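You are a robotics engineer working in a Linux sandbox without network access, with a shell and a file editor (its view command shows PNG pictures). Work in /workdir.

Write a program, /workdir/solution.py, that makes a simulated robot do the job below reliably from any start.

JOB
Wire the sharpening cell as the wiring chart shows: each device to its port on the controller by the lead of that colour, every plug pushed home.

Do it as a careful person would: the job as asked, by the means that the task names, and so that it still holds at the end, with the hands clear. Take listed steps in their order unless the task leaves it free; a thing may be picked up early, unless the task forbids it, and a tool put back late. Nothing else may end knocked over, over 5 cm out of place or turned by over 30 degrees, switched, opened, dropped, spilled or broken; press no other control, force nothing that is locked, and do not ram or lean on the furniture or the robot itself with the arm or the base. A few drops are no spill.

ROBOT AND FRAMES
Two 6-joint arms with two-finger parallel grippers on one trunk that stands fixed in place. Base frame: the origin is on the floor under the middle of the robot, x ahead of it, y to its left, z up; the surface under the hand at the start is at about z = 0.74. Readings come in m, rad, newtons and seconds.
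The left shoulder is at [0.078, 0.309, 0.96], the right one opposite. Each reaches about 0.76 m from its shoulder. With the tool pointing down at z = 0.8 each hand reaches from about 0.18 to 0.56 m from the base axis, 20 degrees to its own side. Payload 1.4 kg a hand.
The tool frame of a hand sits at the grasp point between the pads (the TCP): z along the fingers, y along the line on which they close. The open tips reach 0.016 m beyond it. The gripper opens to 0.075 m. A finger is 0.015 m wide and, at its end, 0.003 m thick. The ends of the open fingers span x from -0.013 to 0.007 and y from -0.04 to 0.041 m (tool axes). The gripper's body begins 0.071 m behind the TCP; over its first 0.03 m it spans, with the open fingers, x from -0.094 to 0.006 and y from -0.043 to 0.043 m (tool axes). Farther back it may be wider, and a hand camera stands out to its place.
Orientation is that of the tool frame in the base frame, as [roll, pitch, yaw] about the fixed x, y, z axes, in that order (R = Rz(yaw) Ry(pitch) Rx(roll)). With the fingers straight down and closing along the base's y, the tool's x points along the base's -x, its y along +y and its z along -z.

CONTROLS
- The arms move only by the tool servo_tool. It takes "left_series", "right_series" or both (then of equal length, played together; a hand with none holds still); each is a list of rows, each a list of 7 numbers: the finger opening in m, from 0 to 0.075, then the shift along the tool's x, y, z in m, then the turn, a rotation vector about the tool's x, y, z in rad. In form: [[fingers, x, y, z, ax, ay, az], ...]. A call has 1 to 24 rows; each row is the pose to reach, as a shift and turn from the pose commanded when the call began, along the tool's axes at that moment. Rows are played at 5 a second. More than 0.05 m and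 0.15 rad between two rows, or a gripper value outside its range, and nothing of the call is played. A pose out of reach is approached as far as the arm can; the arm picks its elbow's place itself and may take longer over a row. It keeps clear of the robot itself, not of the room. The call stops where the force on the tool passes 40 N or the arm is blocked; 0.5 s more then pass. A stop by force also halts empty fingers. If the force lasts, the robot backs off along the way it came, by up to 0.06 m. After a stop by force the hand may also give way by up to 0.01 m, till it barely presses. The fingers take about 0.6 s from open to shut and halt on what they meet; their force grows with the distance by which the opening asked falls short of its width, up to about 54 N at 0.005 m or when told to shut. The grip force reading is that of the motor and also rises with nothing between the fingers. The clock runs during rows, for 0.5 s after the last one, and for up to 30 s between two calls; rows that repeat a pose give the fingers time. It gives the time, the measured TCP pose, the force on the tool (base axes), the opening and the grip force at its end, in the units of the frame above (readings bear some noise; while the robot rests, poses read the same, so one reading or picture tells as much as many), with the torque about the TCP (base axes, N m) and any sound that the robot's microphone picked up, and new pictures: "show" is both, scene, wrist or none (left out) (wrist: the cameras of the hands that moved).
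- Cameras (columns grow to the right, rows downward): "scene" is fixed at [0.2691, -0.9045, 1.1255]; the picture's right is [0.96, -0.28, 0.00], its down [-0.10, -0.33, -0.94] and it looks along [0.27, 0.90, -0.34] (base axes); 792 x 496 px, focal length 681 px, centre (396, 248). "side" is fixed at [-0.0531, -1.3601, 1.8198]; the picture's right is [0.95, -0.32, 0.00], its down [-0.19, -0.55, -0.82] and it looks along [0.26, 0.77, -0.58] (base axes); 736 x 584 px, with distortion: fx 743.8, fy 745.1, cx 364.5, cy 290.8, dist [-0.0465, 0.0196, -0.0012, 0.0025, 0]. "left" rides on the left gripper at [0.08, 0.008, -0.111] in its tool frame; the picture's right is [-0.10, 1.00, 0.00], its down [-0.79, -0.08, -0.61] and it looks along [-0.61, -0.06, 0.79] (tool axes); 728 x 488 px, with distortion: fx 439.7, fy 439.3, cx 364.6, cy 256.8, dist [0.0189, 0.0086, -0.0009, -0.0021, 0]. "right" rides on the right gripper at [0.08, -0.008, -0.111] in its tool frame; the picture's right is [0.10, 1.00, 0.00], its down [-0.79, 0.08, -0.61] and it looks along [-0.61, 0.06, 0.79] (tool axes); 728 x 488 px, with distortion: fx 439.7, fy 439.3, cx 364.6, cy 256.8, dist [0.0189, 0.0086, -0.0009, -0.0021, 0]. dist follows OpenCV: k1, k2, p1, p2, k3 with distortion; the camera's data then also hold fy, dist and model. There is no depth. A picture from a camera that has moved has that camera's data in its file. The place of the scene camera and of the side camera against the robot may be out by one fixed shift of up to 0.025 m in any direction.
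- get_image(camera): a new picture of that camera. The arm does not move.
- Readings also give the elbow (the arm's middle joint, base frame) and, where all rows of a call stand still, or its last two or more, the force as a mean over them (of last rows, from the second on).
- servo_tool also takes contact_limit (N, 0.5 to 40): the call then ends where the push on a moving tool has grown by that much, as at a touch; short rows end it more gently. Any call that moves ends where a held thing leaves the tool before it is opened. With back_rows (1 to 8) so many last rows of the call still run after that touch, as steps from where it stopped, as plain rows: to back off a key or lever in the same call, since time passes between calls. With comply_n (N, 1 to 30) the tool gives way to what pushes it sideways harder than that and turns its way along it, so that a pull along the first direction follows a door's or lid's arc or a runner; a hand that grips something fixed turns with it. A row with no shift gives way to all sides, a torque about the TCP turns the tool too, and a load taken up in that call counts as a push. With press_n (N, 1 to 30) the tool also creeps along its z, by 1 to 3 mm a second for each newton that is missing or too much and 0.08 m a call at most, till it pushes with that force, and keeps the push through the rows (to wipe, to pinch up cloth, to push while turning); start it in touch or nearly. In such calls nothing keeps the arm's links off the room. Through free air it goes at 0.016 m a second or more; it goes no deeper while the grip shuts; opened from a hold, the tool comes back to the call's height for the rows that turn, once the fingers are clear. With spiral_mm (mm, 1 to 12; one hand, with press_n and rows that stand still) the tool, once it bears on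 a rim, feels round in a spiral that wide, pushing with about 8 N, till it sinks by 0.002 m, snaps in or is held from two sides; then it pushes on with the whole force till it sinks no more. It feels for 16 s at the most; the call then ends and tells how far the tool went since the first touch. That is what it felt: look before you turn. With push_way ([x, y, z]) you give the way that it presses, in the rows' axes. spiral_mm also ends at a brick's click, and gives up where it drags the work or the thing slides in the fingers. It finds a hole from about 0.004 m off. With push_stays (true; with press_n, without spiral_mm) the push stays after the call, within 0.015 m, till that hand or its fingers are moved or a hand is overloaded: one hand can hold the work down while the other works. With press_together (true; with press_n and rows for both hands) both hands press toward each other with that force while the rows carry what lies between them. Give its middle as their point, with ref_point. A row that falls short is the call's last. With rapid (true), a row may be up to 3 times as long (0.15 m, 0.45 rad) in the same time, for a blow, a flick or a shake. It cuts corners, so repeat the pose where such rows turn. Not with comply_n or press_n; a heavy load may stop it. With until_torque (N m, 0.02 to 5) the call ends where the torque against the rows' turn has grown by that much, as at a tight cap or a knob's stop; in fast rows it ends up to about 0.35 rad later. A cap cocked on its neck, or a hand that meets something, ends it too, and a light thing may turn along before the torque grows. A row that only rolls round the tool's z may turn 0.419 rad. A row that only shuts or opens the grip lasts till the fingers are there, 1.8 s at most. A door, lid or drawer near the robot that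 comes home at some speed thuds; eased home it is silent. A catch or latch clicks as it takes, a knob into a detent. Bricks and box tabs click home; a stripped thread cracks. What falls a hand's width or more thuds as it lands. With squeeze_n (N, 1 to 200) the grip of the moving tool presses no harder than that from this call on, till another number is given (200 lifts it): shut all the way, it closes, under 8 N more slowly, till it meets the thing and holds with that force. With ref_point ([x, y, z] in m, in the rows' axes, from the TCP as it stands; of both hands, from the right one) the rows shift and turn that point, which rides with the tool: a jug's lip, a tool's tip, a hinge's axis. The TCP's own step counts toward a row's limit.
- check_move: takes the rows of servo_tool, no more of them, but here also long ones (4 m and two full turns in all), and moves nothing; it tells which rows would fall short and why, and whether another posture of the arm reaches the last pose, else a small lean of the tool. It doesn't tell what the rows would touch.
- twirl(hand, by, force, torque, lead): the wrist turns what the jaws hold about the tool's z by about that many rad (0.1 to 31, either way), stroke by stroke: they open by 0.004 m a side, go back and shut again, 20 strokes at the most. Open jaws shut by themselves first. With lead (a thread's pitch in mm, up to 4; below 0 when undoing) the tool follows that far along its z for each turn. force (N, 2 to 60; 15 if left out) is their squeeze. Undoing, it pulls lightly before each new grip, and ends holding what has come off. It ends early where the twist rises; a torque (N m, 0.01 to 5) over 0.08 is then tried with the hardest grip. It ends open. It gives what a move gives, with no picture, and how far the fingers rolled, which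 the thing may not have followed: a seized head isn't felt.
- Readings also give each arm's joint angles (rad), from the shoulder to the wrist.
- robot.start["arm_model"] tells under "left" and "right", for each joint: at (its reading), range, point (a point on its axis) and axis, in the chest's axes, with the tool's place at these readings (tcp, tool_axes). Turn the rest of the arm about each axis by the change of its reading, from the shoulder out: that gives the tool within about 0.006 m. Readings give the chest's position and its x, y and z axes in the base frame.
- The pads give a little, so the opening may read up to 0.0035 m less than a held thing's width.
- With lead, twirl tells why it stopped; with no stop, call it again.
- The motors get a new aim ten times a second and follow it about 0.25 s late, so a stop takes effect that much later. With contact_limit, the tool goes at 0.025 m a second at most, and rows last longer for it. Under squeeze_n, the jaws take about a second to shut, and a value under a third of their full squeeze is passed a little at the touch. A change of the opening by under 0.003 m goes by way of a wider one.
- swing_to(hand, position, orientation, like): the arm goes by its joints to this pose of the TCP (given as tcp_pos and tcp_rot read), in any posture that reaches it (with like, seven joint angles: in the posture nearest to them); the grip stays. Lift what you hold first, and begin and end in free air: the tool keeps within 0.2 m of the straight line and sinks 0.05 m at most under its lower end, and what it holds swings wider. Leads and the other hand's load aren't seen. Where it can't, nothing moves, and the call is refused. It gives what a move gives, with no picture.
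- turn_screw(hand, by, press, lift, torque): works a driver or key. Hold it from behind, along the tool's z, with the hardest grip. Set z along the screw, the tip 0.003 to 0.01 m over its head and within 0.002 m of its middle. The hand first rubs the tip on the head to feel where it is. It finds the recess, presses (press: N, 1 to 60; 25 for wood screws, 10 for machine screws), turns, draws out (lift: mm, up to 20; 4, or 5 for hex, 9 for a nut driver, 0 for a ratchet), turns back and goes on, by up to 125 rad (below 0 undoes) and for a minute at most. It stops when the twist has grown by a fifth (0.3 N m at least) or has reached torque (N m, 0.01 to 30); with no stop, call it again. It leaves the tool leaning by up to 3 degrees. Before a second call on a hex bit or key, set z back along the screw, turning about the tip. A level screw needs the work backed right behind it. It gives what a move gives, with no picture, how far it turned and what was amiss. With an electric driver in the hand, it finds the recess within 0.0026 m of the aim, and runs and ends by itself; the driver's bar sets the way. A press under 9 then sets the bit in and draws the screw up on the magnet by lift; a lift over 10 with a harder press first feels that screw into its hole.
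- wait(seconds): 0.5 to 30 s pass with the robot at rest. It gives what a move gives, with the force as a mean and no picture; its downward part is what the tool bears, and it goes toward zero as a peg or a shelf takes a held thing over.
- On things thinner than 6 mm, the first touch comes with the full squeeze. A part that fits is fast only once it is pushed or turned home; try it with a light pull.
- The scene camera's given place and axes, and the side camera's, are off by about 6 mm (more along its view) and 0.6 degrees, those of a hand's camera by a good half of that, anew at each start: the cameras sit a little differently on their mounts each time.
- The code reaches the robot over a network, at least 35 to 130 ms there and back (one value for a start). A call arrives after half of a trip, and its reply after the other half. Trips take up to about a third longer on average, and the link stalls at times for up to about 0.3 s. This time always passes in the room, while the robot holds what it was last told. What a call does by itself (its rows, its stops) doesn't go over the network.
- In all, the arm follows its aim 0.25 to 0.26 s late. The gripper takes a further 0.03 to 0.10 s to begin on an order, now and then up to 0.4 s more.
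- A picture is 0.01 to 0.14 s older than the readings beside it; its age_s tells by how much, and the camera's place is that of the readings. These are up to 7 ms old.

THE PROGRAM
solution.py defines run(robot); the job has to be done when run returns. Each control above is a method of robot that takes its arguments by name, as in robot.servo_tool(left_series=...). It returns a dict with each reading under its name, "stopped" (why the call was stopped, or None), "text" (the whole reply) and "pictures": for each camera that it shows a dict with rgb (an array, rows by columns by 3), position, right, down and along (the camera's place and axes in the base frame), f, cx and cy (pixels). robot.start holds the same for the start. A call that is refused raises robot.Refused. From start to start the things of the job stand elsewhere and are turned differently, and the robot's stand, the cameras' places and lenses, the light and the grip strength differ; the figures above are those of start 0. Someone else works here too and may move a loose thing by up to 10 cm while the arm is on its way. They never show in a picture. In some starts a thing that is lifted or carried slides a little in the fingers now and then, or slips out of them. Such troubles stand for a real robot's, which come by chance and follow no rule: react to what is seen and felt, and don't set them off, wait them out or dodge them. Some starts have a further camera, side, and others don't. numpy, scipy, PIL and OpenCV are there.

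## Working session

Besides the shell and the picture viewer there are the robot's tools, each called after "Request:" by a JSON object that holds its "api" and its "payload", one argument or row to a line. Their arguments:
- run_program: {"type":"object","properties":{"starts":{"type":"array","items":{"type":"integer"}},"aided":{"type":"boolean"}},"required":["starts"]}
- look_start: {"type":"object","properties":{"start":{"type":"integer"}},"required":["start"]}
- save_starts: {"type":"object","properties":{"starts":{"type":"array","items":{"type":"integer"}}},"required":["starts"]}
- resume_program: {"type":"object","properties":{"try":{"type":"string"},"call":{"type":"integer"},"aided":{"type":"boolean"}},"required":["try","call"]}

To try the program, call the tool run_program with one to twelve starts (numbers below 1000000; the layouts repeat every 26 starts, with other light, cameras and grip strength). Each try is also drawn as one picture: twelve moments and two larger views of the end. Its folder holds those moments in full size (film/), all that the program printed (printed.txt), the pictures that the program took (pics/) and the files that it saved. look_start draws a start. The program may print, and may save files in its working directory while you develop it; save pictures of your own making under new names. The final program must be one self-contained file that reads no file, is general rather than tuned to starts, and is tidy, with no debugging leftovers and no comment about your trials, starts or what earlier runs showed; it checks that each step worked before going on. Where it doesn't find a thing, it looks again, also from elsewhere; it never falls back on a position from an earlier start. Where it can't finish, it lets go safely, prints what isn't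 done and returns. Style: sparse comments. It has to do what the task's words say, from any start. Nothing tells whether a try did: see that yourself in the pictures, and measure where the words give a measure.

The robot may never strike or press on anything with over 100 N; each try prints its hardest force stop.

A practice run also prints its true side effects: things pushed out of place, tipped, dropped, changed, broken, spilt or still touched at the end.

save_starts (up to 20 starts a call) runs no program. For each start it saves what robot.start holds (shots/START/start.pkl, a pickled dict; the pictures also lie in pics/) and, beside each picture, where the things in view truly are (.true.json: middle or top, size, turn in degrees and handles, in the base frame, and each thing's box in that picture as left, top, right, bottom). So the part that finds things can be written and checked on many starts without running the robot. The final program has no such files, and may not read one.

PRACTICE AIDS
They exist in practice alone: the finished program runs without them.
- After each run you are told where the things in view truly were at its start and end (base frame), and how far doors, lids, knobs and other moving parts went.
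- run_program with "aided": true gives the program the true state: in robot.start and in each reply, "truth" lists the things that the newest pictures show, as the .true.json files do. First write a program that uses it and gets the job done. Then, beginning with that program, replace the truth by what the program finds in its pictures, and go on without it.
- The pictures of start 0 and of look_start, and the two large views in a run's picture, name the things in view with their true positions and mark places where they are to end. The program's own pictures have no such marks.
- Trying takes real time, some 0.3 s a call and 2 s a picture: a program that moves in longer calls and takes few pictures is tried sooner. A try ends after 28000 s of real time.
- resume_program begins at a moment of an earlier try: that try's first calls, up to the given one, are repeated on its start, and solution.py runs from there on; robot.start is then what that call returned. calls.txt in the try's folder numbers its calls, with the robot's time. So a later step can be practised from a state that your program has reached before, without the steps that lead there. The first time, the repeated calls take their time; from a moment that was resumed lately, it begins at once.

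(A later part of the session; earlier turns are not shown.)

```bash
cd /workdir && cat src/a_kin.py src/b_vision.py
```

```text
from collections import namedtuple
from functools import lru_cache
from itertools import combinations, permutations, product

import cv2
import numpy as np
from scipy.ndimage import map_coordinates
from scipy.spatial.transform import Rotation as Rot

JOINTS = [0, 1, 3, 4, 5, 6]
DOWN = np.diag([-1.0, 1.0, -1.0])
EX, EY, EZ = np.eye(3)
DEG = np.pi / 180


def norm(v):
    return float(np.linalg.norm(v))


def unit(v):
    return np.asarray(v, float) / (norm(v) + 1e-12)


def rot(w):
    return cv2.Rodrigues(np.asarray(w, float).reshape(3))[0]


def rotvec(R):
    return Rot.from_matrix(R).as_rotvec()


def turns(axis, angles):
    angles = np.asarray(angles, float)
    return Rot.from_rotvec(np.outer(angles.ravel(), axis)).as_matrix().reshape(angles.shape + (3, 3))


def frame(R, p):
    R, p = np.asarray(R), np.asarray(p)
    T = np.zeros(np.broadcast_shapes(R.shape[:-2], p.shape[:-1]) + (4, 4))
    T[..., :3, :3], T[..., :3, 3], T[..., 3, 3] = R, p, 1
    return T


def shifted(T, d):
    return frame(T[..., :3, :3], T[..., :3, 3] + d)


def backed(T, distance):
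    return shifted(T, -distance * T[..., :3, 2])


def inv(T):
    R = np.swapaxes(T[..., :3, :3], -1, -2)
    return frame(R, -(R @ T[..., :3, 3:])[..., 0])


def apply(T, p):
    p = np.asarray(p, float)
    return p @ np.swapaxes(T[..., :3, :3], -1, -2) + (T[..., None, :3, 3] if p.ndim > 1 else T[..., :3, 3])


def cheapest(options):
    return min(options, key=lambda option: option[0])


def squared(M):
    u, _, vt = np.linalg.svd(M)
    return u @ vt


def between(A, B, s):
    R = rot(s * rotvec(B[:3, :3] @ A[:3, :3].T)) @ A[:3, :3]
    return frame(R, A[:3, 3] + s * (B[:3, 3] - A[:3, 3]))


def apart(A, B):
    return norm(A[:3, 3] - B[:3, 3]), norm(rotvec(A[:3, :3] @ B[:3, :3].T))


def attitude(yaw=0.0, lean=0.0, side=0.0):
    """Fingers down, leaned away from the camera's side, then sideways, then turned about the vertical."""
    return turns(EZ, yaw) @ turns(EX, side) @ turns(-EY, lean) @ DOWN


class Chain:
    """Kinematics of one arm in the base frame."""

    def __init__(self, model, chest):
        self.q0 = np.array(model['at'])[JOINTS]
        self.lo, self.hi = np.array(model['range'])[JOINTS].T
        self.point = np.array(model['point'])[JOINTS] + chest
        self.axis = np.array([unit(a) for a in np.array(model['axis'])[JOINTS]])
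        self.T0 = frame(squared(np.array(model['tool_axes']).T), np.array(model['tcp']) + chest)
        self.square = np.array([0, 0, 1, 1, 1, 0]) * np.pi / 2
        T, p, a = self.links(self.square)
        self.signs = np.sign([a[0, 2], a[4, 0], a[5, 2]])
        self.foot = p[0, :2]
        wrist = np.array([p[5, 0], p[5, 1], p[4, 2]])
        self.wrist = apply(inv(T), wrist)
        self.drop = p[3, 2] - p[4, 2]
        self.shoulder = np.array([p[1, 0] - p[0, 0], p[1, 2]])
        self.upper, self.fore = norm(p[2] - p[1]), norm(p[3] - p[2])
        self.crook = np.arctan2(p[3, 0] - p[2, 0], p[3, 2] - p[2, 2])
        self.lo[2] = max(self.lo[2], np.pi / 2 - self.crook + 0.42)

    def links(self, q):
        R, p = np.eye(3), np.zeros(3)
        points, axes = np.zeros((6, 3)), np.zeros((6, 3))
        for i in range(6):
            points[i], axes[i] = R @ self.point[i] + p, R @ self.axis[i]
            R = R @ rot(self.axis[i] * (q[i] - self.q0[i]))
            p = points[i] - R @ self.point[i]
        return frame(R, p) @ self.T0, points, axes

    def fk(self, q):
        return self.links(q)[0]

    def jacobian(self, q):
        T, points, axes = self.links(q)
        return T, np.vstack([np.cross(axes, T[:3, 3] - points).T, axes.T])

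    def ik(self, T):
        """Elbow-up joint angles for one pose or many, limits unchecked; NaN beyond the arm's length."""
        w = apply(T, self.wrist)
        dx, dy = w[..., 0] - self.foot[0], w[..., 1] - self.foot[1]
        yaw = np.arctan2(dy, dx)
        M = turns(-EZ, yaw) @ T[..., :3, :3] @ DOWN
        pitch, side = np.arctan2(M[..., 0, 2], M[..., 2, 2]), np.arcsin(np.clip(-M[..., 1, 2], -1, 1))
        roll = np.arctan2(M[..., 1, 0], M[..., 1, 1])
        r = np.hypot(dx, dy) + self.drop * np.sin(pitch) - self.shoulder[0]
        z = w[..., 2] + self.drop * np.cos(pitch) - self.shoulder[1]
        c = (r * r + z * z - self.upper ** 2 - self.fore ** 2) / (2 * self.upper * self.fore)
        bend = np.arccos(np.where(np.abs(c) < 0.975, c, np.nan))
        lift = np.arctan2(r, z) - np.arctan2(self.fore * np.sin(bend), self.upper + self.fore * c)
        elbow = bend - self.crook
        s = self.signs
        return self.square + np.stack([s[0] * yaw, lift, elbow, pitch - lift - elbow, s[1] * side, s[2] * roll], -1)

    def skeleton(self, q):
        """For many postures: the tool's pose, and the places of the elbow and the two wrist joints."""
        yaw, lift, elbow, pitch, side, roll = (q - self.square).T
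        yaw, side, roll, pitch = yaw * self.signs[0], side * self.signs[1], roll * self.signs[2], pitch + lift + elbow
        angles = np.c_[lift, lift + elbow + self.crook, pitch]
        lengths = [self.upper, self.fore, -self.drop]
        r = self.shoulder[0] + np.cumsum(np.sin(angles) * lengths, 1)
        z = self.shoulder[1] + np.cumsum(np.cos(angles) * lengths, 1)
        points = np.stack([self.foot[0] + r * np.cos(yaw)[:, None], self.foot[1] + r * np.sin(yaw)[:, None], z], -1)
        R = turns(EZ, yaw) @ turns(EY, pitch) @ turns(EX, side) @ turns(EZ, roll) @ DOWN
        return frame(R, points[:, 2] - R @ self.wrist), points

    def margin(self, q):
        return np.nan_to_num(np.minimum(q - self.lo, self.hi - q).min(-1), nan=-1.0)

    def weight_torque(self, q):
        T, p, a = self.links(q)
        parts = [(1.3, (p[1] + p[2]) / 2, 1), (1.0, (p[2] + p[3]) / 2, 2), (1.2, apply(T, [-0.044, 0, -0.15]), 5)]
        tau = np.zeros(6)
        for mass, centre, last in parts:
            d = centre - p[:last + 1]
            tau[:last + 1] += 9.8 * mass * (d[:, 0] * a[:last + 1, 1] - d[:, 1] * a[:last + 1, 0])
        return tau
TABLE, TOP = 0.74, 0.77
HUES = {'red': (0, 20), 'yellow': (46, 20), 'green': (132, 38), 'blue': (220, 28)}
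# Half sizes of the body (thickness, width, length), and the pin's length and half width.
PLUGS = {'red': ((0.0065, 0.0065, 0.0135), 0.009, 0.00275), 'yellow': ((0.0065, 0.0065, 0.0135), 0.014, 0.00175),
         'green': ((0.0065, 0.0065, 0.0135), 0.014, 0.00175), 'blue': ((0.005, 0.0085, 0.013), 0.01, 0.006)}
BEVEL = 0.0018
# Distances behind the body, and the radius of the cable's boot there.
BOOT = [(0.002, 0.0039), (0.004, 0.0036), (0.006, 0.0033), (0.008, 0.003)]
FINGERTIPS = np.array([[0.006, -0.039, 0.0152], [0.006, 0.039, 0.0152]])
THIN, FAT = 0.5, 0.6
CORNERS = np.array([[i, j, k] for i in (-1, 1) for j in (-1, 1) for k in (-1, 1)], float)


def disc(size):
    size = int(size) | 1
    return cv2.getStructuringElement(cv2.MORPH_ELLIPSE, (size, size))


def sample(image, uv):
    return map_coordinates(image, np.moveaxis(uv, -1, 0)[::-1], np.float32, order=1, mode='nearest')


def segment_distance(p, a, b):
    s = np.clip((p - a) @ (b - a) / ((b - a) @ (b - a) + 1e-12), 0, 1)
    return np.linalg.norm(p - a - s[:, None] * (b - a), axis=1)


class View:
    """An undistorted, white-balanced picture; T is the camera's pose."""

    def __init__(self, picture):
        self.f = np.array([picture['f'], picture.get('fy', picture['f'])], float)
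        self.c = np.array([picture['cx'], picture['cy']], float)
        self.T = frame(squared(np.c_[picture['right'], picture['down'], picture['along']]), picture['position'])
        rgb = np.ascontiguousarray(picture['rgb'])
        self.size = np.array(rgb.shape[1::-1])
        if picture.get('dist') is not None:
            K = np.array([[self.f[0], 0, self.c[0]], [0, self.f[1], self.c[1]], [0, 0, 1]])
            maps = cv2.initUndistortRectifyMap(K, np.array(picture['dist'], float), None, K,
                                               rgb.shape[1::-1], cv2.CV_32FC1)
            rgb = cv2.remap(rgb, *maps, cv2.INTER_CUBIC, borderMode=cv2.BORDER_REPLICATE)
        rgb = cv2.GaussianBlur(rgb.astype(np.float32), (0, 0), 0.6) + 2
        few = rgb[::4, ::4].reshape(-1, 3)
        light = few[few.sum(1) >= np.percentile(few.sum(1), 60)]
        warm = light[:, 0] / light[:, 2]
        self.rgb = rgb / np.median(light[warm >= np.percentile(warm, 40)], axis=0).astype(np.float32)
        self.grey = self.rgb.mean(2)
        self.hue, self.sat, self.val = cv2.split(cv2.cvtColor(self.rgb, cv2.COLOR_RGB2HSV))
        self.masks = {}
        self.hands = np.zeros((0, 4))

    def pixels(self, points):
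        return points[..., :2] / np.maximum(points[..., 2:], 1e-3) * self.f + self.c

    def project(self, points):
        return self.pixels(apply(inv(self.T), points))

    def inside(self, uv, border=0):
        return np.all((uv >= border) & (uv <= self.size - 1 - border), axis=-1)

    def rays(self, uv):
        uv = np.asarray(uv, float)
        return np.concatenate([(uv - self.c) / self.f, np.ones(uv.shape[:-1] + (1,))], -1) @ self.T[:3, :3].T

    def on_level(self, uv, z):
        rays = self.rays(uv)
        return self.T[:3, 3] + rays * (z - self.T[2, 3]) / np.minimum(rays[..., 2:], -1e-3)

    def scale(self, point):
        return self.f[0] / max(apply(inv(self.T), point)[2], 0.02)

    def behind_hands(self, points):
        """Which points, given in the camera's frame, the spheres of the hands may cover."""
        distance = np.linalg.norm(points, axis=1, keepdims=True)
        along = points / distance @ self.hands[:, :3].T
        beside = (self.hands[:, :3] ** 2).sum(1) - along ** 2
        radius = self.hands[:, 3]
        return ((beside < radius ** 2) & (along > radius) & (along < distance + 0.5 * radius)).any(1)

    def tint(self, colour):
        """How much of each pixel has that colour, from 0 to 1."""
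        if colour not in self.masks:
            hue, span = HUES[colour]
            chroma = self.sat * self.val * (np.abs((self.hue - hue + 180) % 360 - 180) < span)
            strong = chroma * ((self.sat > 0.48) & (chroma > 0.09))
            near = cv2.dilate(strong, disc(5))
            self.masks[colour] = np.where(near > 0, np.minimum(chroma / (near + 1e-6), 1), 0).astype(np.float32)
        return self.masks[colour]

    def marks(self):
        """Dark marks on the level of the box tops: pixel, place, length, width, fullness and direction."""
        ground = cv2.morphologyEx(self.grey, cv2.MORPH_CLOSE, np.ones((29, 29), np.uint8))
        dark = 1 - self.grey / ground
        mask = (dark > 0.33) & (dark > 0.55 * cv2.dilate(dark, disc(7))) & (ground > 0.25)
        count, labels, stats, _ = cv2.connectedComponentsWithStats(mask.astype(np.uint8))
        found = []
        for i in range(1, count):
            x, y, w, h, area = stats[i]
            if not 5 <= area <= 1500 or not self.inside(np.array([[x, y], [x + w, y + h]]), 2).all():
                continue
            v, u = np.nonzero(labels[y:y + h, x:x + w] == i)
            u, v = u + x, v + y
            if self.sat[v, u].mean() > 0.55 and self.val[v, u].mean() > 0.2:
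                continue
            places = self.on_level(np.c_[u, v], TOP)[:, :2]
            weight = np.abs(self.rays(np.c_[u, v])[:, 2]) ** -3
            middle = np.average(places, axis=0, weights=weight * dark[v, u])
            spread, axes = np.linalg.eigh(np.cov(places.T))
            width, length = np.sqrt(12 * np.maximum(spread, 1e-9))
            patch = weight.sum() * (self.T[2, 3] - TOP) ** 2 / self.f.prod()
            found.append([*self.project([*middle, TOP]), *middle, length, width, patch / (length * width),
                          abs(axes[0, 1])])
        return np.array(found).reshape(-1, 8)


def outline_field(view, colour, centre, reach):
    """Signed distance (px, positive outside) to the colour's outline around a pixel."""
    lo = np.clip(np.floor(centre - reach), 0, view.size - 8).astype(int)
    hi = np.clip(np.ceil(centre + reach), lo + 8, view.size).astype(int)
    zoom = 3
    tint = cv2.resize(view.tint(colour)[lo[1]:hi[1], lo[0]:hi[0]], None, fx=zoom, fy=zoom,
                      interpolation=cv2.INTER_LINEAR)
    mask = (tint > 0.5).astype(np.uint8)
    outside = np.minimum(cv2.distanceTransform(1 - mask, cv2.DIST_L2, 5), 500)
    within = np.minimum(cv2.distanceTransform(mask, cv2.DIST_L2, 5), 500)
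    field = cv2.GaussianBlur(np.where(mask, 0.5 - within, outside - 0.5).astype(np.float32) / zoom, (0, 0), 1.5)
    return lambda uv: sample(field, (uv - lo + 0.5) * zoom - 0.5)


def plug_outline(view, colour, C):
    """The silhouette of a plug at C in the camera: points in the plug, outward normals, and radii round the points."""
    half, pin, pin_half = PLUGS[colour]
    corners = CORNERS * (np.array(half) - BEVEL)
    uv = view.pixels(apply(C, corners))
    hull = cv2.convexHull(uv.astype(np.float32), returnPoints=False).ravel()
    scale = view.f[0] / max(C[2, 3], 0.02)
    sides = np.roll(uv[hull], -1, axis=0) - uv[hull]
    angles = np.arctan2(-sides[:, 0], sides[:, 1])
    rows = []
    for a, b, side, angle, before in zip(hull, np.roll(hull, -1), sides, angles, np.roll(angles, 1)):
        count, bend = int(np.ceil(norm(side) / scale / 0.0013)), (angle - before) % (2 * np.pi)
        rows += [[*corners[a] + (corners[b] - corners[a]) * (k + 0.5) / count, angle, BEVEL] for k in range(count)]
        rows += [[*corners[a], before + bend * share, 0.95 * BEVEL] for share in (0.2, 0.5, 0.8) if 0.6 < bend < 3]
    body = len(rows)
    ends = view.pixels(apply(C, np.outer([-half[2] - 0.012, -half[2], half[2], half[2] + pin], EZ)))
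    along = np.arctan2(*(ends[2] - ends[1])[::-1])
    rows = np.array(rows + [[0, 0, -half[2] - behind, along + way * np.pi / 2, radius]
                            for behind, radius in BOOT for way in (-1, 1)])
    points, normals, radii = rows[:, :3], np.c_[np.cos(rows[:, 3]), np.sin(rows[:, 3])], rows[:, 4]
    at = view.pixels(apply(C, points)) + normals * (radii * scale)[:, None]
    keep = segment_distance(at, ends[0], ends[1]) > 0.0042 * scale
    keep[body:] = ((at[body:, None] - uv[hull]) * np.c_[np.cos(angles), np.sin(angles)]).sum(2).max(1) > 0.003 * scale
    if C[:3, 2] @ (C[:3, 3] + C[:3, 2] * half[2]) < 0:
        keep &= segment_distance(at, ends[2], ends[3]) > (pin_half + 0.0006) * scale
    return points[keep], normals[keep], radii[keep]


def aligned(view, colour, P, reach):
    """Shifts a plug's pose across the line of sight to where the picture has the most of its outline."""
    C = inv(view.T) @ P
    points, normals, radii = plug_outline(view, colour, C)
    scale = view.scale(P[:3, 3])
    steps = np.arange(-reach, reach, 0.0007)
    shifts = np.stack(np.meshgrid(steps, steps), -1).reshape(-1, 1, 2)
    uv = view.pixels(apply(C, points)) + (normals * radii[:, None] + shifts) * scale
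    inner, outer = (sample(view.tint(colour), uv + normals * out * scale) for out in (-0.001, 0.001))
    best = ((inner - outer).mean(1) - 0.04 * np.linalg.norm(shifts[:, 0], axis=1) / reach).argmax()
    return shifted(P, view.T[:3, :2] @ shifts[best, 0])


def fit_plug(views, colour, T0, sigma, cameras=None, loose=0.004):
    """Fits the plug's pose (z toward the pin, y across its width) to its outlines.

    sigma is the allowed spread of shift and turn along the axes of the frame that T0 is given in;
    the cameras after the first may be out of place by loose, and each outline may be a little fat or thin.
    Returns the pose, the share of the outline that agrees, and the share that is seen to disagree.
    """
    cameras = [inv(c) for c in (cameras or [v.T for v in views])]
    fields = []
    for view, cam in zip(views, cameras):
        p = apply(cam, T0[:3, 3])
        fields.append(outline_field(view, colour, view.pixels(p), 0.045 * view.f[0] / max(p[2], 0.05)))
    sigma = np.r_[sigma, [1e-6] * 3, FAT, ([loose] * 3 + [FAT]) * (len(views) - 1)]
    x = np.zeros(len(sigma))
    agree = disagree = 0.0
    for slack in (0.004, 0.004, 0.003, 0.003, 0.002, 0.002, 0.001, 0.001, 0.0006, 0.0006, 0.0005, 0.0005):
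        T = frame(rot(x[3:6]) @ T0[:3, :3], T0[:3, 3] + x[:3])
        H, g, good, bad = np.diag(sigma ** -2.0), x / sigma ** 2, [], []
        for k, (view, cam, field) in enumerate(zip(views, cameras, fields)):
            at = np.r_[:6, 6 + 4 * k:10 + 4 * k]
            C = cam @ shifted(T, x[at[6:9]])
            points, normals, radii = plug_outline(view, colour, C)
            if len(points) < 4:
                return T, 0.0, 1.0
            P = apply(C, points)
            scale = view.f[0] / np.maximum(P[:, 2], 0.02)
            uv = view.pixels(P) + normals * (radii * scale + x[at[9]] - THIN)[:, None]
            r = field(uv)
            slope = np.c_[field(uv + [1, 0]) - field(uv - [1, 0]), field(uv + [0, 1]) - field(uv - [0, 1])] / 2
            facing = (slope * normals).sum(1)
            hidden = (~view.inside(uv, 1) | (r > 1.0) & (sample(view.val, uv - normals) < 0.3)
                      | (r > -1.0) & view.behind_hands(P + np.insert(normals, 2, 0, axis=1) * radii[:, None]))
            weight = ~hidden * (facing > 0.3) / (1 + (r / np.maximum(slack * scale, 0.8)) ** 2)
            dP = np.c_[normals, -(normals * P[:, :2]).sum(1) / P[:, 2]] * scale[:, None] @ cam[:3, :3]
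            J = np.c_[dP, np.cross(points @ T[:3, :3].T, dP), dP, np.ones(len(r))]
            H[np.ix_(at, at)] += J.T @ (J * weight[:, None])
            g[at] += J.T @ (weight * r)
            close = np.abs(r) < np.maximum(0.0007 * scale, 1.1)
            good.append(close & ~hidden)
            bad.append(~close & ~hidden)
            view.fitted = C
            view.fat, view.res = x[at[9]], (points, normals, r, weight)  #D
        step = np.linalg.solve(H, -g)
        x += step / max(1.0, norm(step[:3]) / 0.008, norm(step[3:6]) / 0.3)
        agree, disagree = np.concatenate(good).mean(), np.concatenate(bad).mean()
    return frame(rot(x[3:6]) @ T0[:3, :3], T0[:3, 3] + x[:3]), float(agree), float(disagree)


def fingertips(grey, expected):
    """Pixels of the two open fingers' tips, or None where they do not stand out."""
    found = []
    for uv in expected:
        x, y = np.round(uv).astype(int) - 40
        patch = cv2.resize(grey[y:y + 90, x:x + 80], None, fx=4, fy=4, interpolation=cv2.INTER_LINEAR)
        ground, finger = np.median(patch[:60]), np.percentile(patch[-60:], 8)
        if ground < 1.8 * finger:
            return None
        _, labels = cv2.connectedComponents((patch < (ground + finger) / 2).astype(np.uint8))
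        v, u = np.nonzero(labels == labels[-20, np.argmin(patch[-20])])
        end = v < v.min() + 12
        if v.min() < 8 or np.ptp(u[end]) > 64:
            return None
        found.append([x + (u[end].mean() + 0.5) / 4 - 0.5, y + v.min() / 4 - 0.5])
    return np.array(found)
```

```bash
cd /workdir && cat src/c_calib.py src/d_room.py
```

```text
# The row of boxes, in its own frame: the origin lies amid the controller's ports, y runs along the sockets.
SOCKETS = {'camera': 0.32, 'sensor': 0.2, 'CAM': 0.105, '1': 0.063, '2': 0.021, '3': -0.021, '4': -0.063,
           'MOTOR': -0.105, 'lamp': -0.2, 'relay': -0.32}
SOCKET_SIZE = {name: (0.0125, 0.005) if name in ('camera', 'CAM') else (0.0052, 0.0052) if name in ('MOTOR', 'relay')
               else (0.0035, 0.0035) for name in SOCKETS}
MARKS = np.array([[0, y, TOP] for y in SOCKETS.values()] + [[0.031, 0.008 * k - 0.06, TOP] for k in range(16)])
MARK_SIZE = np.array(list(SOCKET_SIZE.values()) + [(0.02, 0.0025)] * 16)


def mark_kinds(marks):
    """For each mark of the model, which of the seen marks have its shape."""
    length, width, full = marks[:, 4], marks[:, 5], marks[:, 6]
    L, W = MARK_SIZE[:, :1], MARK_SIZE[:, 1:]
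    return ((length > 0.75 * L) & (length < 1.15 * L + 0.0022) & (width > 0.55 * W) & (width < 1.15 * W + 0.0016)
            & (full > 0.8))


def match_marks(marks, places, gate):
    if not len(marks):
        return np.zeros((0, 2), int)
    d = np.linalg.norm(places[:, None, :2] - marks[None, :, 2:4], axis=2) + ~mark_kinds(marks)
    nearest = d.argmin(1)
    pairs = [(i, j) for i, j in enumerate(nearest) if d[i, j] < gate and d[:, j].argmin() == i]
    return np.array(pairs, int).reshape(-1, 2)


def search_marks(marks, places=None, spread=None):
    """Matches the seen marks to the model by trying pairs of sockets, near the expected places if there are any."""
    best, best_score = np.zeros((0, 2), int), 0.0
    if len(marks) < 2:
        return best
    model, seen = MARKS[:, 0] + 1j * MARKS[:, 1], marks[:, 2] + 1j * marks[:, 3]
    fits = mark_kinds(marks)
    options = np.argwhere(fits[:len(SOCKETS)])
    if places is not None:
        options = [(i, j) for i, j in options if norm(places[i, :2] - marks[j, 2:4]) < spread]
    for i, j in options:
        for k, m in options:
            if not i < k <= i + 4 or j == m:
                continue
            factor = (seen[m] - seen[j]) / (model[k] - model[i])
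            if abs(abs(factor) - 1) > 0.12 or abs(np.angle(factor)) > 0.7:
                continue
            guess = seen[j] + factor * (model - model[i])
            pairs = match_marks(marks, np.c_[guess.real, guess.imag], 0.003)
            score = np.sum(np.where(pairs[:, 0] < len(SOCKETS), 1.0, 0.3)
                           * (1 - np.abs(guess[pairs[:, 0]] - seen[pairs[:, 1]]) / 0.006))
            if score > best_score:
                best, best_score = pairs, score
    return best


class Calibration:
    """Finds the row's place and each arm's errors from the sockets and vents that the hand cameras see.

    Per arm: five terms for each joint (offset, give under weight, play by motion, play by weight, scale),
    then the turn and shift of the camera's mount, and the shift and tilt of the arm's foot.
    """
    MEAN = np.r_[np.zeros(6), 0, 0.001, 0.002, 0.005, 0.002, 0, 0, -0.001, -0.001, -0.001, -0.001, -0.001,
                 0, 0, 0, 0.002, 0.003, 0, np.zeros(17)]
    SPREAD = np.r_[0.015, 0.02, 0.02, 0.035, 0.03, 0.035, 1e-5, 0.001, 0.002, 0.006, 0.006, 1e-5, [0.0006] * 6,
                   1e-5, 1e-5, 1e-5, 0.002, 0.002, 1e-5, [0.005] * 6, [0.006] * 3, [0.003] * 3,
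                   0.008, 0.004, 0.003, 0.003, 0.002]

    def __init__(self, chains, mounts):
        self.chains, self.mounts = chains, mounts
        self.x = {hand: self.MEAN.copy() for hand in chains}
        self.place = None
        self.sights, self.tips, self.brightest = [], {}, {}

    @property
    def row(self):
        return frame(np.eye(3), [*self.place, 0])

    def socket(self, name):
        return apply(self.row, [0, SOCKETS[name], TOP])

    def terms(self, hand, q, way=0.0):
        chain = self.chains[hand]
        tau = chain.weight_torque(q)
        return np.array([np.ones(6), tau, way * np.ones(6), np.tanh(tau / 0.05), q - chain.square])

    def error(self, hand, terms):
        return (self.x[hand][:30].reshape(5, 6) * terms).sum(0)

    def foot(self, hand):
        x, p = self.x[hand], self.chains[hand].point[0]
        R = rot([x[39], x[40], 0])
        return frame(R, p - R @ p + x[36:39])

    def tool(self, hand, q, way=0.0):
        return self.foot(hand) @ self.chains[hand].fk(q + self.error(hand, self.terms(hand, q, way)))

    def mount(self, hand):
        return self.mounts[hand] @ frame(rot(self.x[hand][30:33]), self.x[hand][33:36])

    def joints(self, hand, T):
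        """Motor angles that truly put the tool at T."""
        true = self.chains[hand].ik(inv(self.foot(hand)) @ T)
        if np.isnan(true).any():
            return true
        q = true - self.x[hand][:6]
        return true - self.error(hand, self.terms(hand, q))

    def locate(self, view):
        view.mount = self.mount(view.hand)
        view.tool = self.tool(view.hand, view.q, view.way)
        view.T = view.tool @ view.mount

    def learn(self, view):
        """Uses the marks in a picture; returns how many were recognised."""
        marks = view.marks()
        known = sum(s[0] == view.hand for s in self.sights)
        if self.place is None:
            pairs = search_marks(marks)
            if np.sum(pairs[:, 0] < len(SOCKETS)) < 4 or len(pairs) < 9:
                return 0
            self.place = np.mean(marks[pairs[:, 1], 2:4] - MARKS[pairs[:, 0], :2], axis=0)
        else:
            places = apply(self.row, MARKS)
            pairs = search_marks(marks, places, 0.06 if known < 1 else 0.018 if known < 3 else 0.01)
            if len(pairs) < (7 if known < 1 else 2):
                pairs = match_marks(marks, places, 0.005 if known >= 3 else 0.0)
                pairs = pairs[pairs[:, 0] < len(SOCKETS)]
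        if not len(pairs):
            return 0
        self.sights.append((view.hand, view.q, self.terms(view.hand, view.q, view.way), MARKS[pairs[:, 0]],
                            (marks[pairs[:, 1], :2] - view.c) / view.f))
        self.solve(6 if known < 3 else 2)
        self.locate(view)
        return len(pairs)

    def learn_tips(self, hand, view):
        """Places the camera on the hand by the open fingers' tips, which stay dark while the ground changes."""
        mount = self.mounts[hand]
        self.brightest[hand] = np.maximum(self.brightest.get(hand, 0), np.minimum(view.grey, 0.9))
        tips = fingertips(self.brightest[hand], view.pixels(apply(inv(mount), FINGERTIPS)))
        if tips is None:
            return
        tips = (tips - view.c) / view.f
        rays = np.c_[tips, np.ones(2)] @ mount[:3, :3].T
        depths = np.linalg.lstsq(np.c_[-rays[0], rays[1]], FINGERTIPS[1] - FINGERTIPS[0], rcond=None)[0]
        off = mount[:3, 3] + rays * depths[:, None] - FINGERTIPS
        self.off = off  #D
        if norm(off[1] - off[0]) < 0.001 and norm(off[0]) < 0.013:
            self.tips[hand] = tips

    @staticmethod
    def residual(P, seen):
        """Image residual of points in the camera frame, with its slopes by the points and by the mount."""
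        slope = np.zeros((len(P), 2, 3))
        slope[:, 0, 0] = slope[:, 1, 1] = 1 / P[:, 2]
        slope[:, :, 2] = -P[:, :2] / P[:, 2:] ** 2
        by_mount = np.concatenate([np.cross(slope, P[:, None]), -slope], 2)
        return (P[:, :2] / P[:, 2:] - seen).ravel(), slope, by_mount.reshape(-1, 6)

    def solve(self, rounds):
        hands, n = list(self.chains), len(self.MEAN)
        spread = np.r_[self.SPREAD, self.SPREAD, 1.0, 1.0]
        for _ in range(rounds):
            H = np.diag(spread ** -2.0)
            g = np.r_[self.x[hands[0]] - self.MEAN, self.x[hands[1]] - self.MEAN, 0, 0] / spread ** 2
            self.misfit = []
            poses = {hand: (self.foot(hand), self.mount(hand)) for hand in hands}
            for hand, q, terms, model, seen in self.sights:
                foot, mount = poses[hand]
                T, points, axes = self.chains[hand].links(q + self.error(hand, terms))
                points, axes = apply(foot, points[[0, 1, 2, 3, 4, 5, 0, 0]]), np.r_[axes @ foot[:3, :3].T, [EX, EY]]
                cam, P = foot @ T @ mount, apply(self.row, model)
                r, slope, by_mount = self.residual(apply(inv(cam), P), seen)
                slope = slope @ cam[:3, :3].T
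                by_axis = -np.einsum('nak,njk->naj', slope, np.cross(axes, P[:, None] - points)).reshape(-1, 8)
                slope = slope.reshape(-1, 3)
                J = np.c_[np.tile(by_axis[:, :6], 5) * terms.ravel(), by_mount, -slope, by_axis[:, 6:], slope[:, :2]]
                # The marks of one picture share that posture's own small joint errors.
                shared = by_axis[:, :6] * 0.0012
                noise = np.full(len(r), 0.001 ** 2)
                for _ in range(2):
                    W = np.linalg.inv(np.diag(noise) + shared @ shared.T)
                    noise = 0.001 ** 2 * (1 + np.abs(noise * (W @ r)) / 0.002)
                W /= 1 + np.sqrt(r @ W @ r / len(r)) / 4
                at = np.r_[np.arange(n) + n * hands.index(hand), 2 * n, 2 * n + 1]
                H[np.ix_(at, at)] += J.T @ W @ J
                g[at] += J.T @ W @ r
                self.misfit.append(r)
            for k, hand in enumerate(hands):
                if hand in self.tips:
                    r, _, J = self.residual(apply(inv(poses[hand][1]), FINGERTIPS), self.tips[hand])
                    at = n * k + np.arange(30, 36)
                    H[np.ix_(at, at)] += J.T @ J / 0.0012 ** 2
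                    g[at] += J.T @ r / 0.0012 ** 2
            step = np.linalg.solve(H, -g)
            for k, hand in enumerate(hands):
                self.x[hand] = self.x[hand] + step[n * k:n * k + n]
            self.place = self.place + step[-2:]
PAD = np.array([0.001, 0, 0.0095])
PAD_GIVE = 0.0011
CRUISE = 0.915
# Blocks that stand on the table, in the row's frame: x from, x to, y from, y to, top.
FIXTURES = np.array([[-0.032, 0.048, -0.13, 0.13, TOP]]
                    + [[-0.035, 0.085, y - 0.0425, y + 0.0425, TOP] for y in (0.32, 0.2, -0.2, -0.32)]
                    + [[0.04, 0.076, -0.218, -0.182, 0.868], [0.035, 0.08, -0.35, -0.29, 0.795],
                       [0.05, 0.07, 0.175, 0.225, 0.815], [0.046, 0.085, 0.304, 0.336, 0.853],
                       [0.031, 0.05, 0.309, 0.331, 0.836], [-1.0, 1.0, 0.62, 1.0, 2.0]])
STAND = np.array([-1.0, 0.168, -0.43, 0.43, 0.853])
CHART = np.array([0.335, -0.235, 0.21])
CHART_FACE = unit([-0.30, 0, 0.155])


def held(phi, psi, s):
    """A plug's pose in the tool: tipped by phi from the fingers' way, rolled by psi, gripped s ahead of its middle."""
    R = turns(EY, phi) @ turns(EZ, psi)
    return frame(R, PAD - np.asarray(s)[..., None] * R[..., :3, 2])


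def grip_of(H):
    """The tipping angle of a held plug, and where along it the pads lie."""
    return float(np.arctan2(H[0, 2], H[2, 2])), float((PAD - H[:3, 3]) @ H[:3, 2])


def finger_balls(opening, depths):
    balls = []
    for depth in depths:
        r = (0.003 + 0.25 * depth) / 2
        flat, sloped = 0.006 - r, -0.003 - 0.75 * depth + 1.25 * r
        for x in np.linspace(flat, sloped, 3 if depth < 0.03 else 4):
            balls += [[x, way * (opening / 2 + r), 0.016 - depth, r] for way in (-1, 1)]
    return balls


@lru_cache(256)
def hand_balls(side, opening, fine=False):
    """Spheres (x, y, z, radius) that stand for a hand, in its tool frame."""
    depths = ((0.0018, 0.0045, 0.008, 0.012, 0.017, 0.023, 0.031, 0.041, 0.053, 0.067, 0.08) if fine
              else (0.0018, 0.011, 0.025, 0.045, 0.07))
    body = [[x, y, -0.086, 0.019] for x in (-0.078, -0.044, -0.01) for y in (-0.03, 0, 0.03)]
    return np.array(finger_balls(opening, depths) + body + [
        [-0.044, 0, -0.125, 0.037], [-0.044, 0, -0.166, 0.05], [0.005, 0, -0.135, 0.016], [0.042, 0, -0.125, 0.014],
        [0.08, 0.008 * side, -0.111, 0.021]])


def hand_lumps(side):
    return np.array([[-0.005, 0, -0.005, 0.022], [-0.025, 0, -0.04, 0.038], [-0.044, 0, -0.09, 0.066],
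                     [-0.044, 0, -0.166, 0.052], [0.03, 0, -0.128, 0.025], [0.08, 0.008 * side, -0.111, 0.023]])


def placed(T, balls):
    centres = apply(T, balls[:, :3])
    return np.concatenate([centres, np.broadcast_to(balls[:, 3:], centres.shape[:-1] + (1,))], -1)


def gaps(a, b):
    """Distances between all spheres of two sets."""
    square = ((a[..., :3] ** 2).sum(-1)[..., None] + (b[..., :3] ** 2).sum(-1)[..., None, :]
              - 2 * a[..., :3] @ np.swapaxes(b[..., :3], -1, -2))
    return np.sqrt(np.maximum(square, 0)) - a[..., 3:] - b[..., None, :, 3]


Seat = namedtuple('Seat', 'colour yaw')


class Room:
    """What the hands must keep clear of."""

    def __init__(self, cal):
        self.cal = cal
        self.plugged, self.tried = {}, []

    def blocks(self):
        if self.cal.place is None:
            return np.array([STAND, [0.2, 1.0, -1.0, 1.0, 0.87]])
        plugs = [[-0.009, 0.009, SOCKETS[name] - 0.009, SOCKETS[name] + 0.009, TOP + 0.045] for name in self.plugged]
        return np.vstack([np.vstack([FIXTURES] + plugs) + np.r_[np.repeat(self.cal.place, 2), 0], STAND])

    def clearance(self, balls):
        """How far each sphere is from the things on the table, the stand and the wall."""
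        x, y, z, r = np.moveaxis(balls, -1, 0)
        nearest = np.full(x.shape, 1.0)
        for x0, x1, y0, y1, top in self.blocks():
            dx, dy, dz = np.maximum(x0 - x, x - x1), np.maximum(y0 - y, y - y1), z - top
            outside = np.sqrt(np.maximum(dx, 0) ** 2 + np.maximum(dy, 0) ** 2 + np.maximum(dz, 0) ** 2)
            nearest = np.minimum(nearest, outside + np.minimum(np.maximum(np.maximum(dx, dy), dz), 0))
        if self.cal.place is not None:
            x, y = x - self.cal.place[0], y - self.cal.place[1]
            face = (x - CHART[0]) * CHART_FACE[0] + (z - TABLE) * CHART_FACE[2]
            nearest = np.minimum(nearest, np.maximum(np.maximum(face, z - 1.05), np.maximum(CHART[1] - y, y - CHART[2])))
        return nearest - r

    def level(self, place):
        """The height of what lies under a place."""
        x0, x1, y0, y1, top = self.blocks().T
        under = (x0 < place[0]) & (place[0] < x1) & (y0 < place[1]) & (place[1] < y1) & (top <= TOP)
        return TOP if under.any() else TABLE
```

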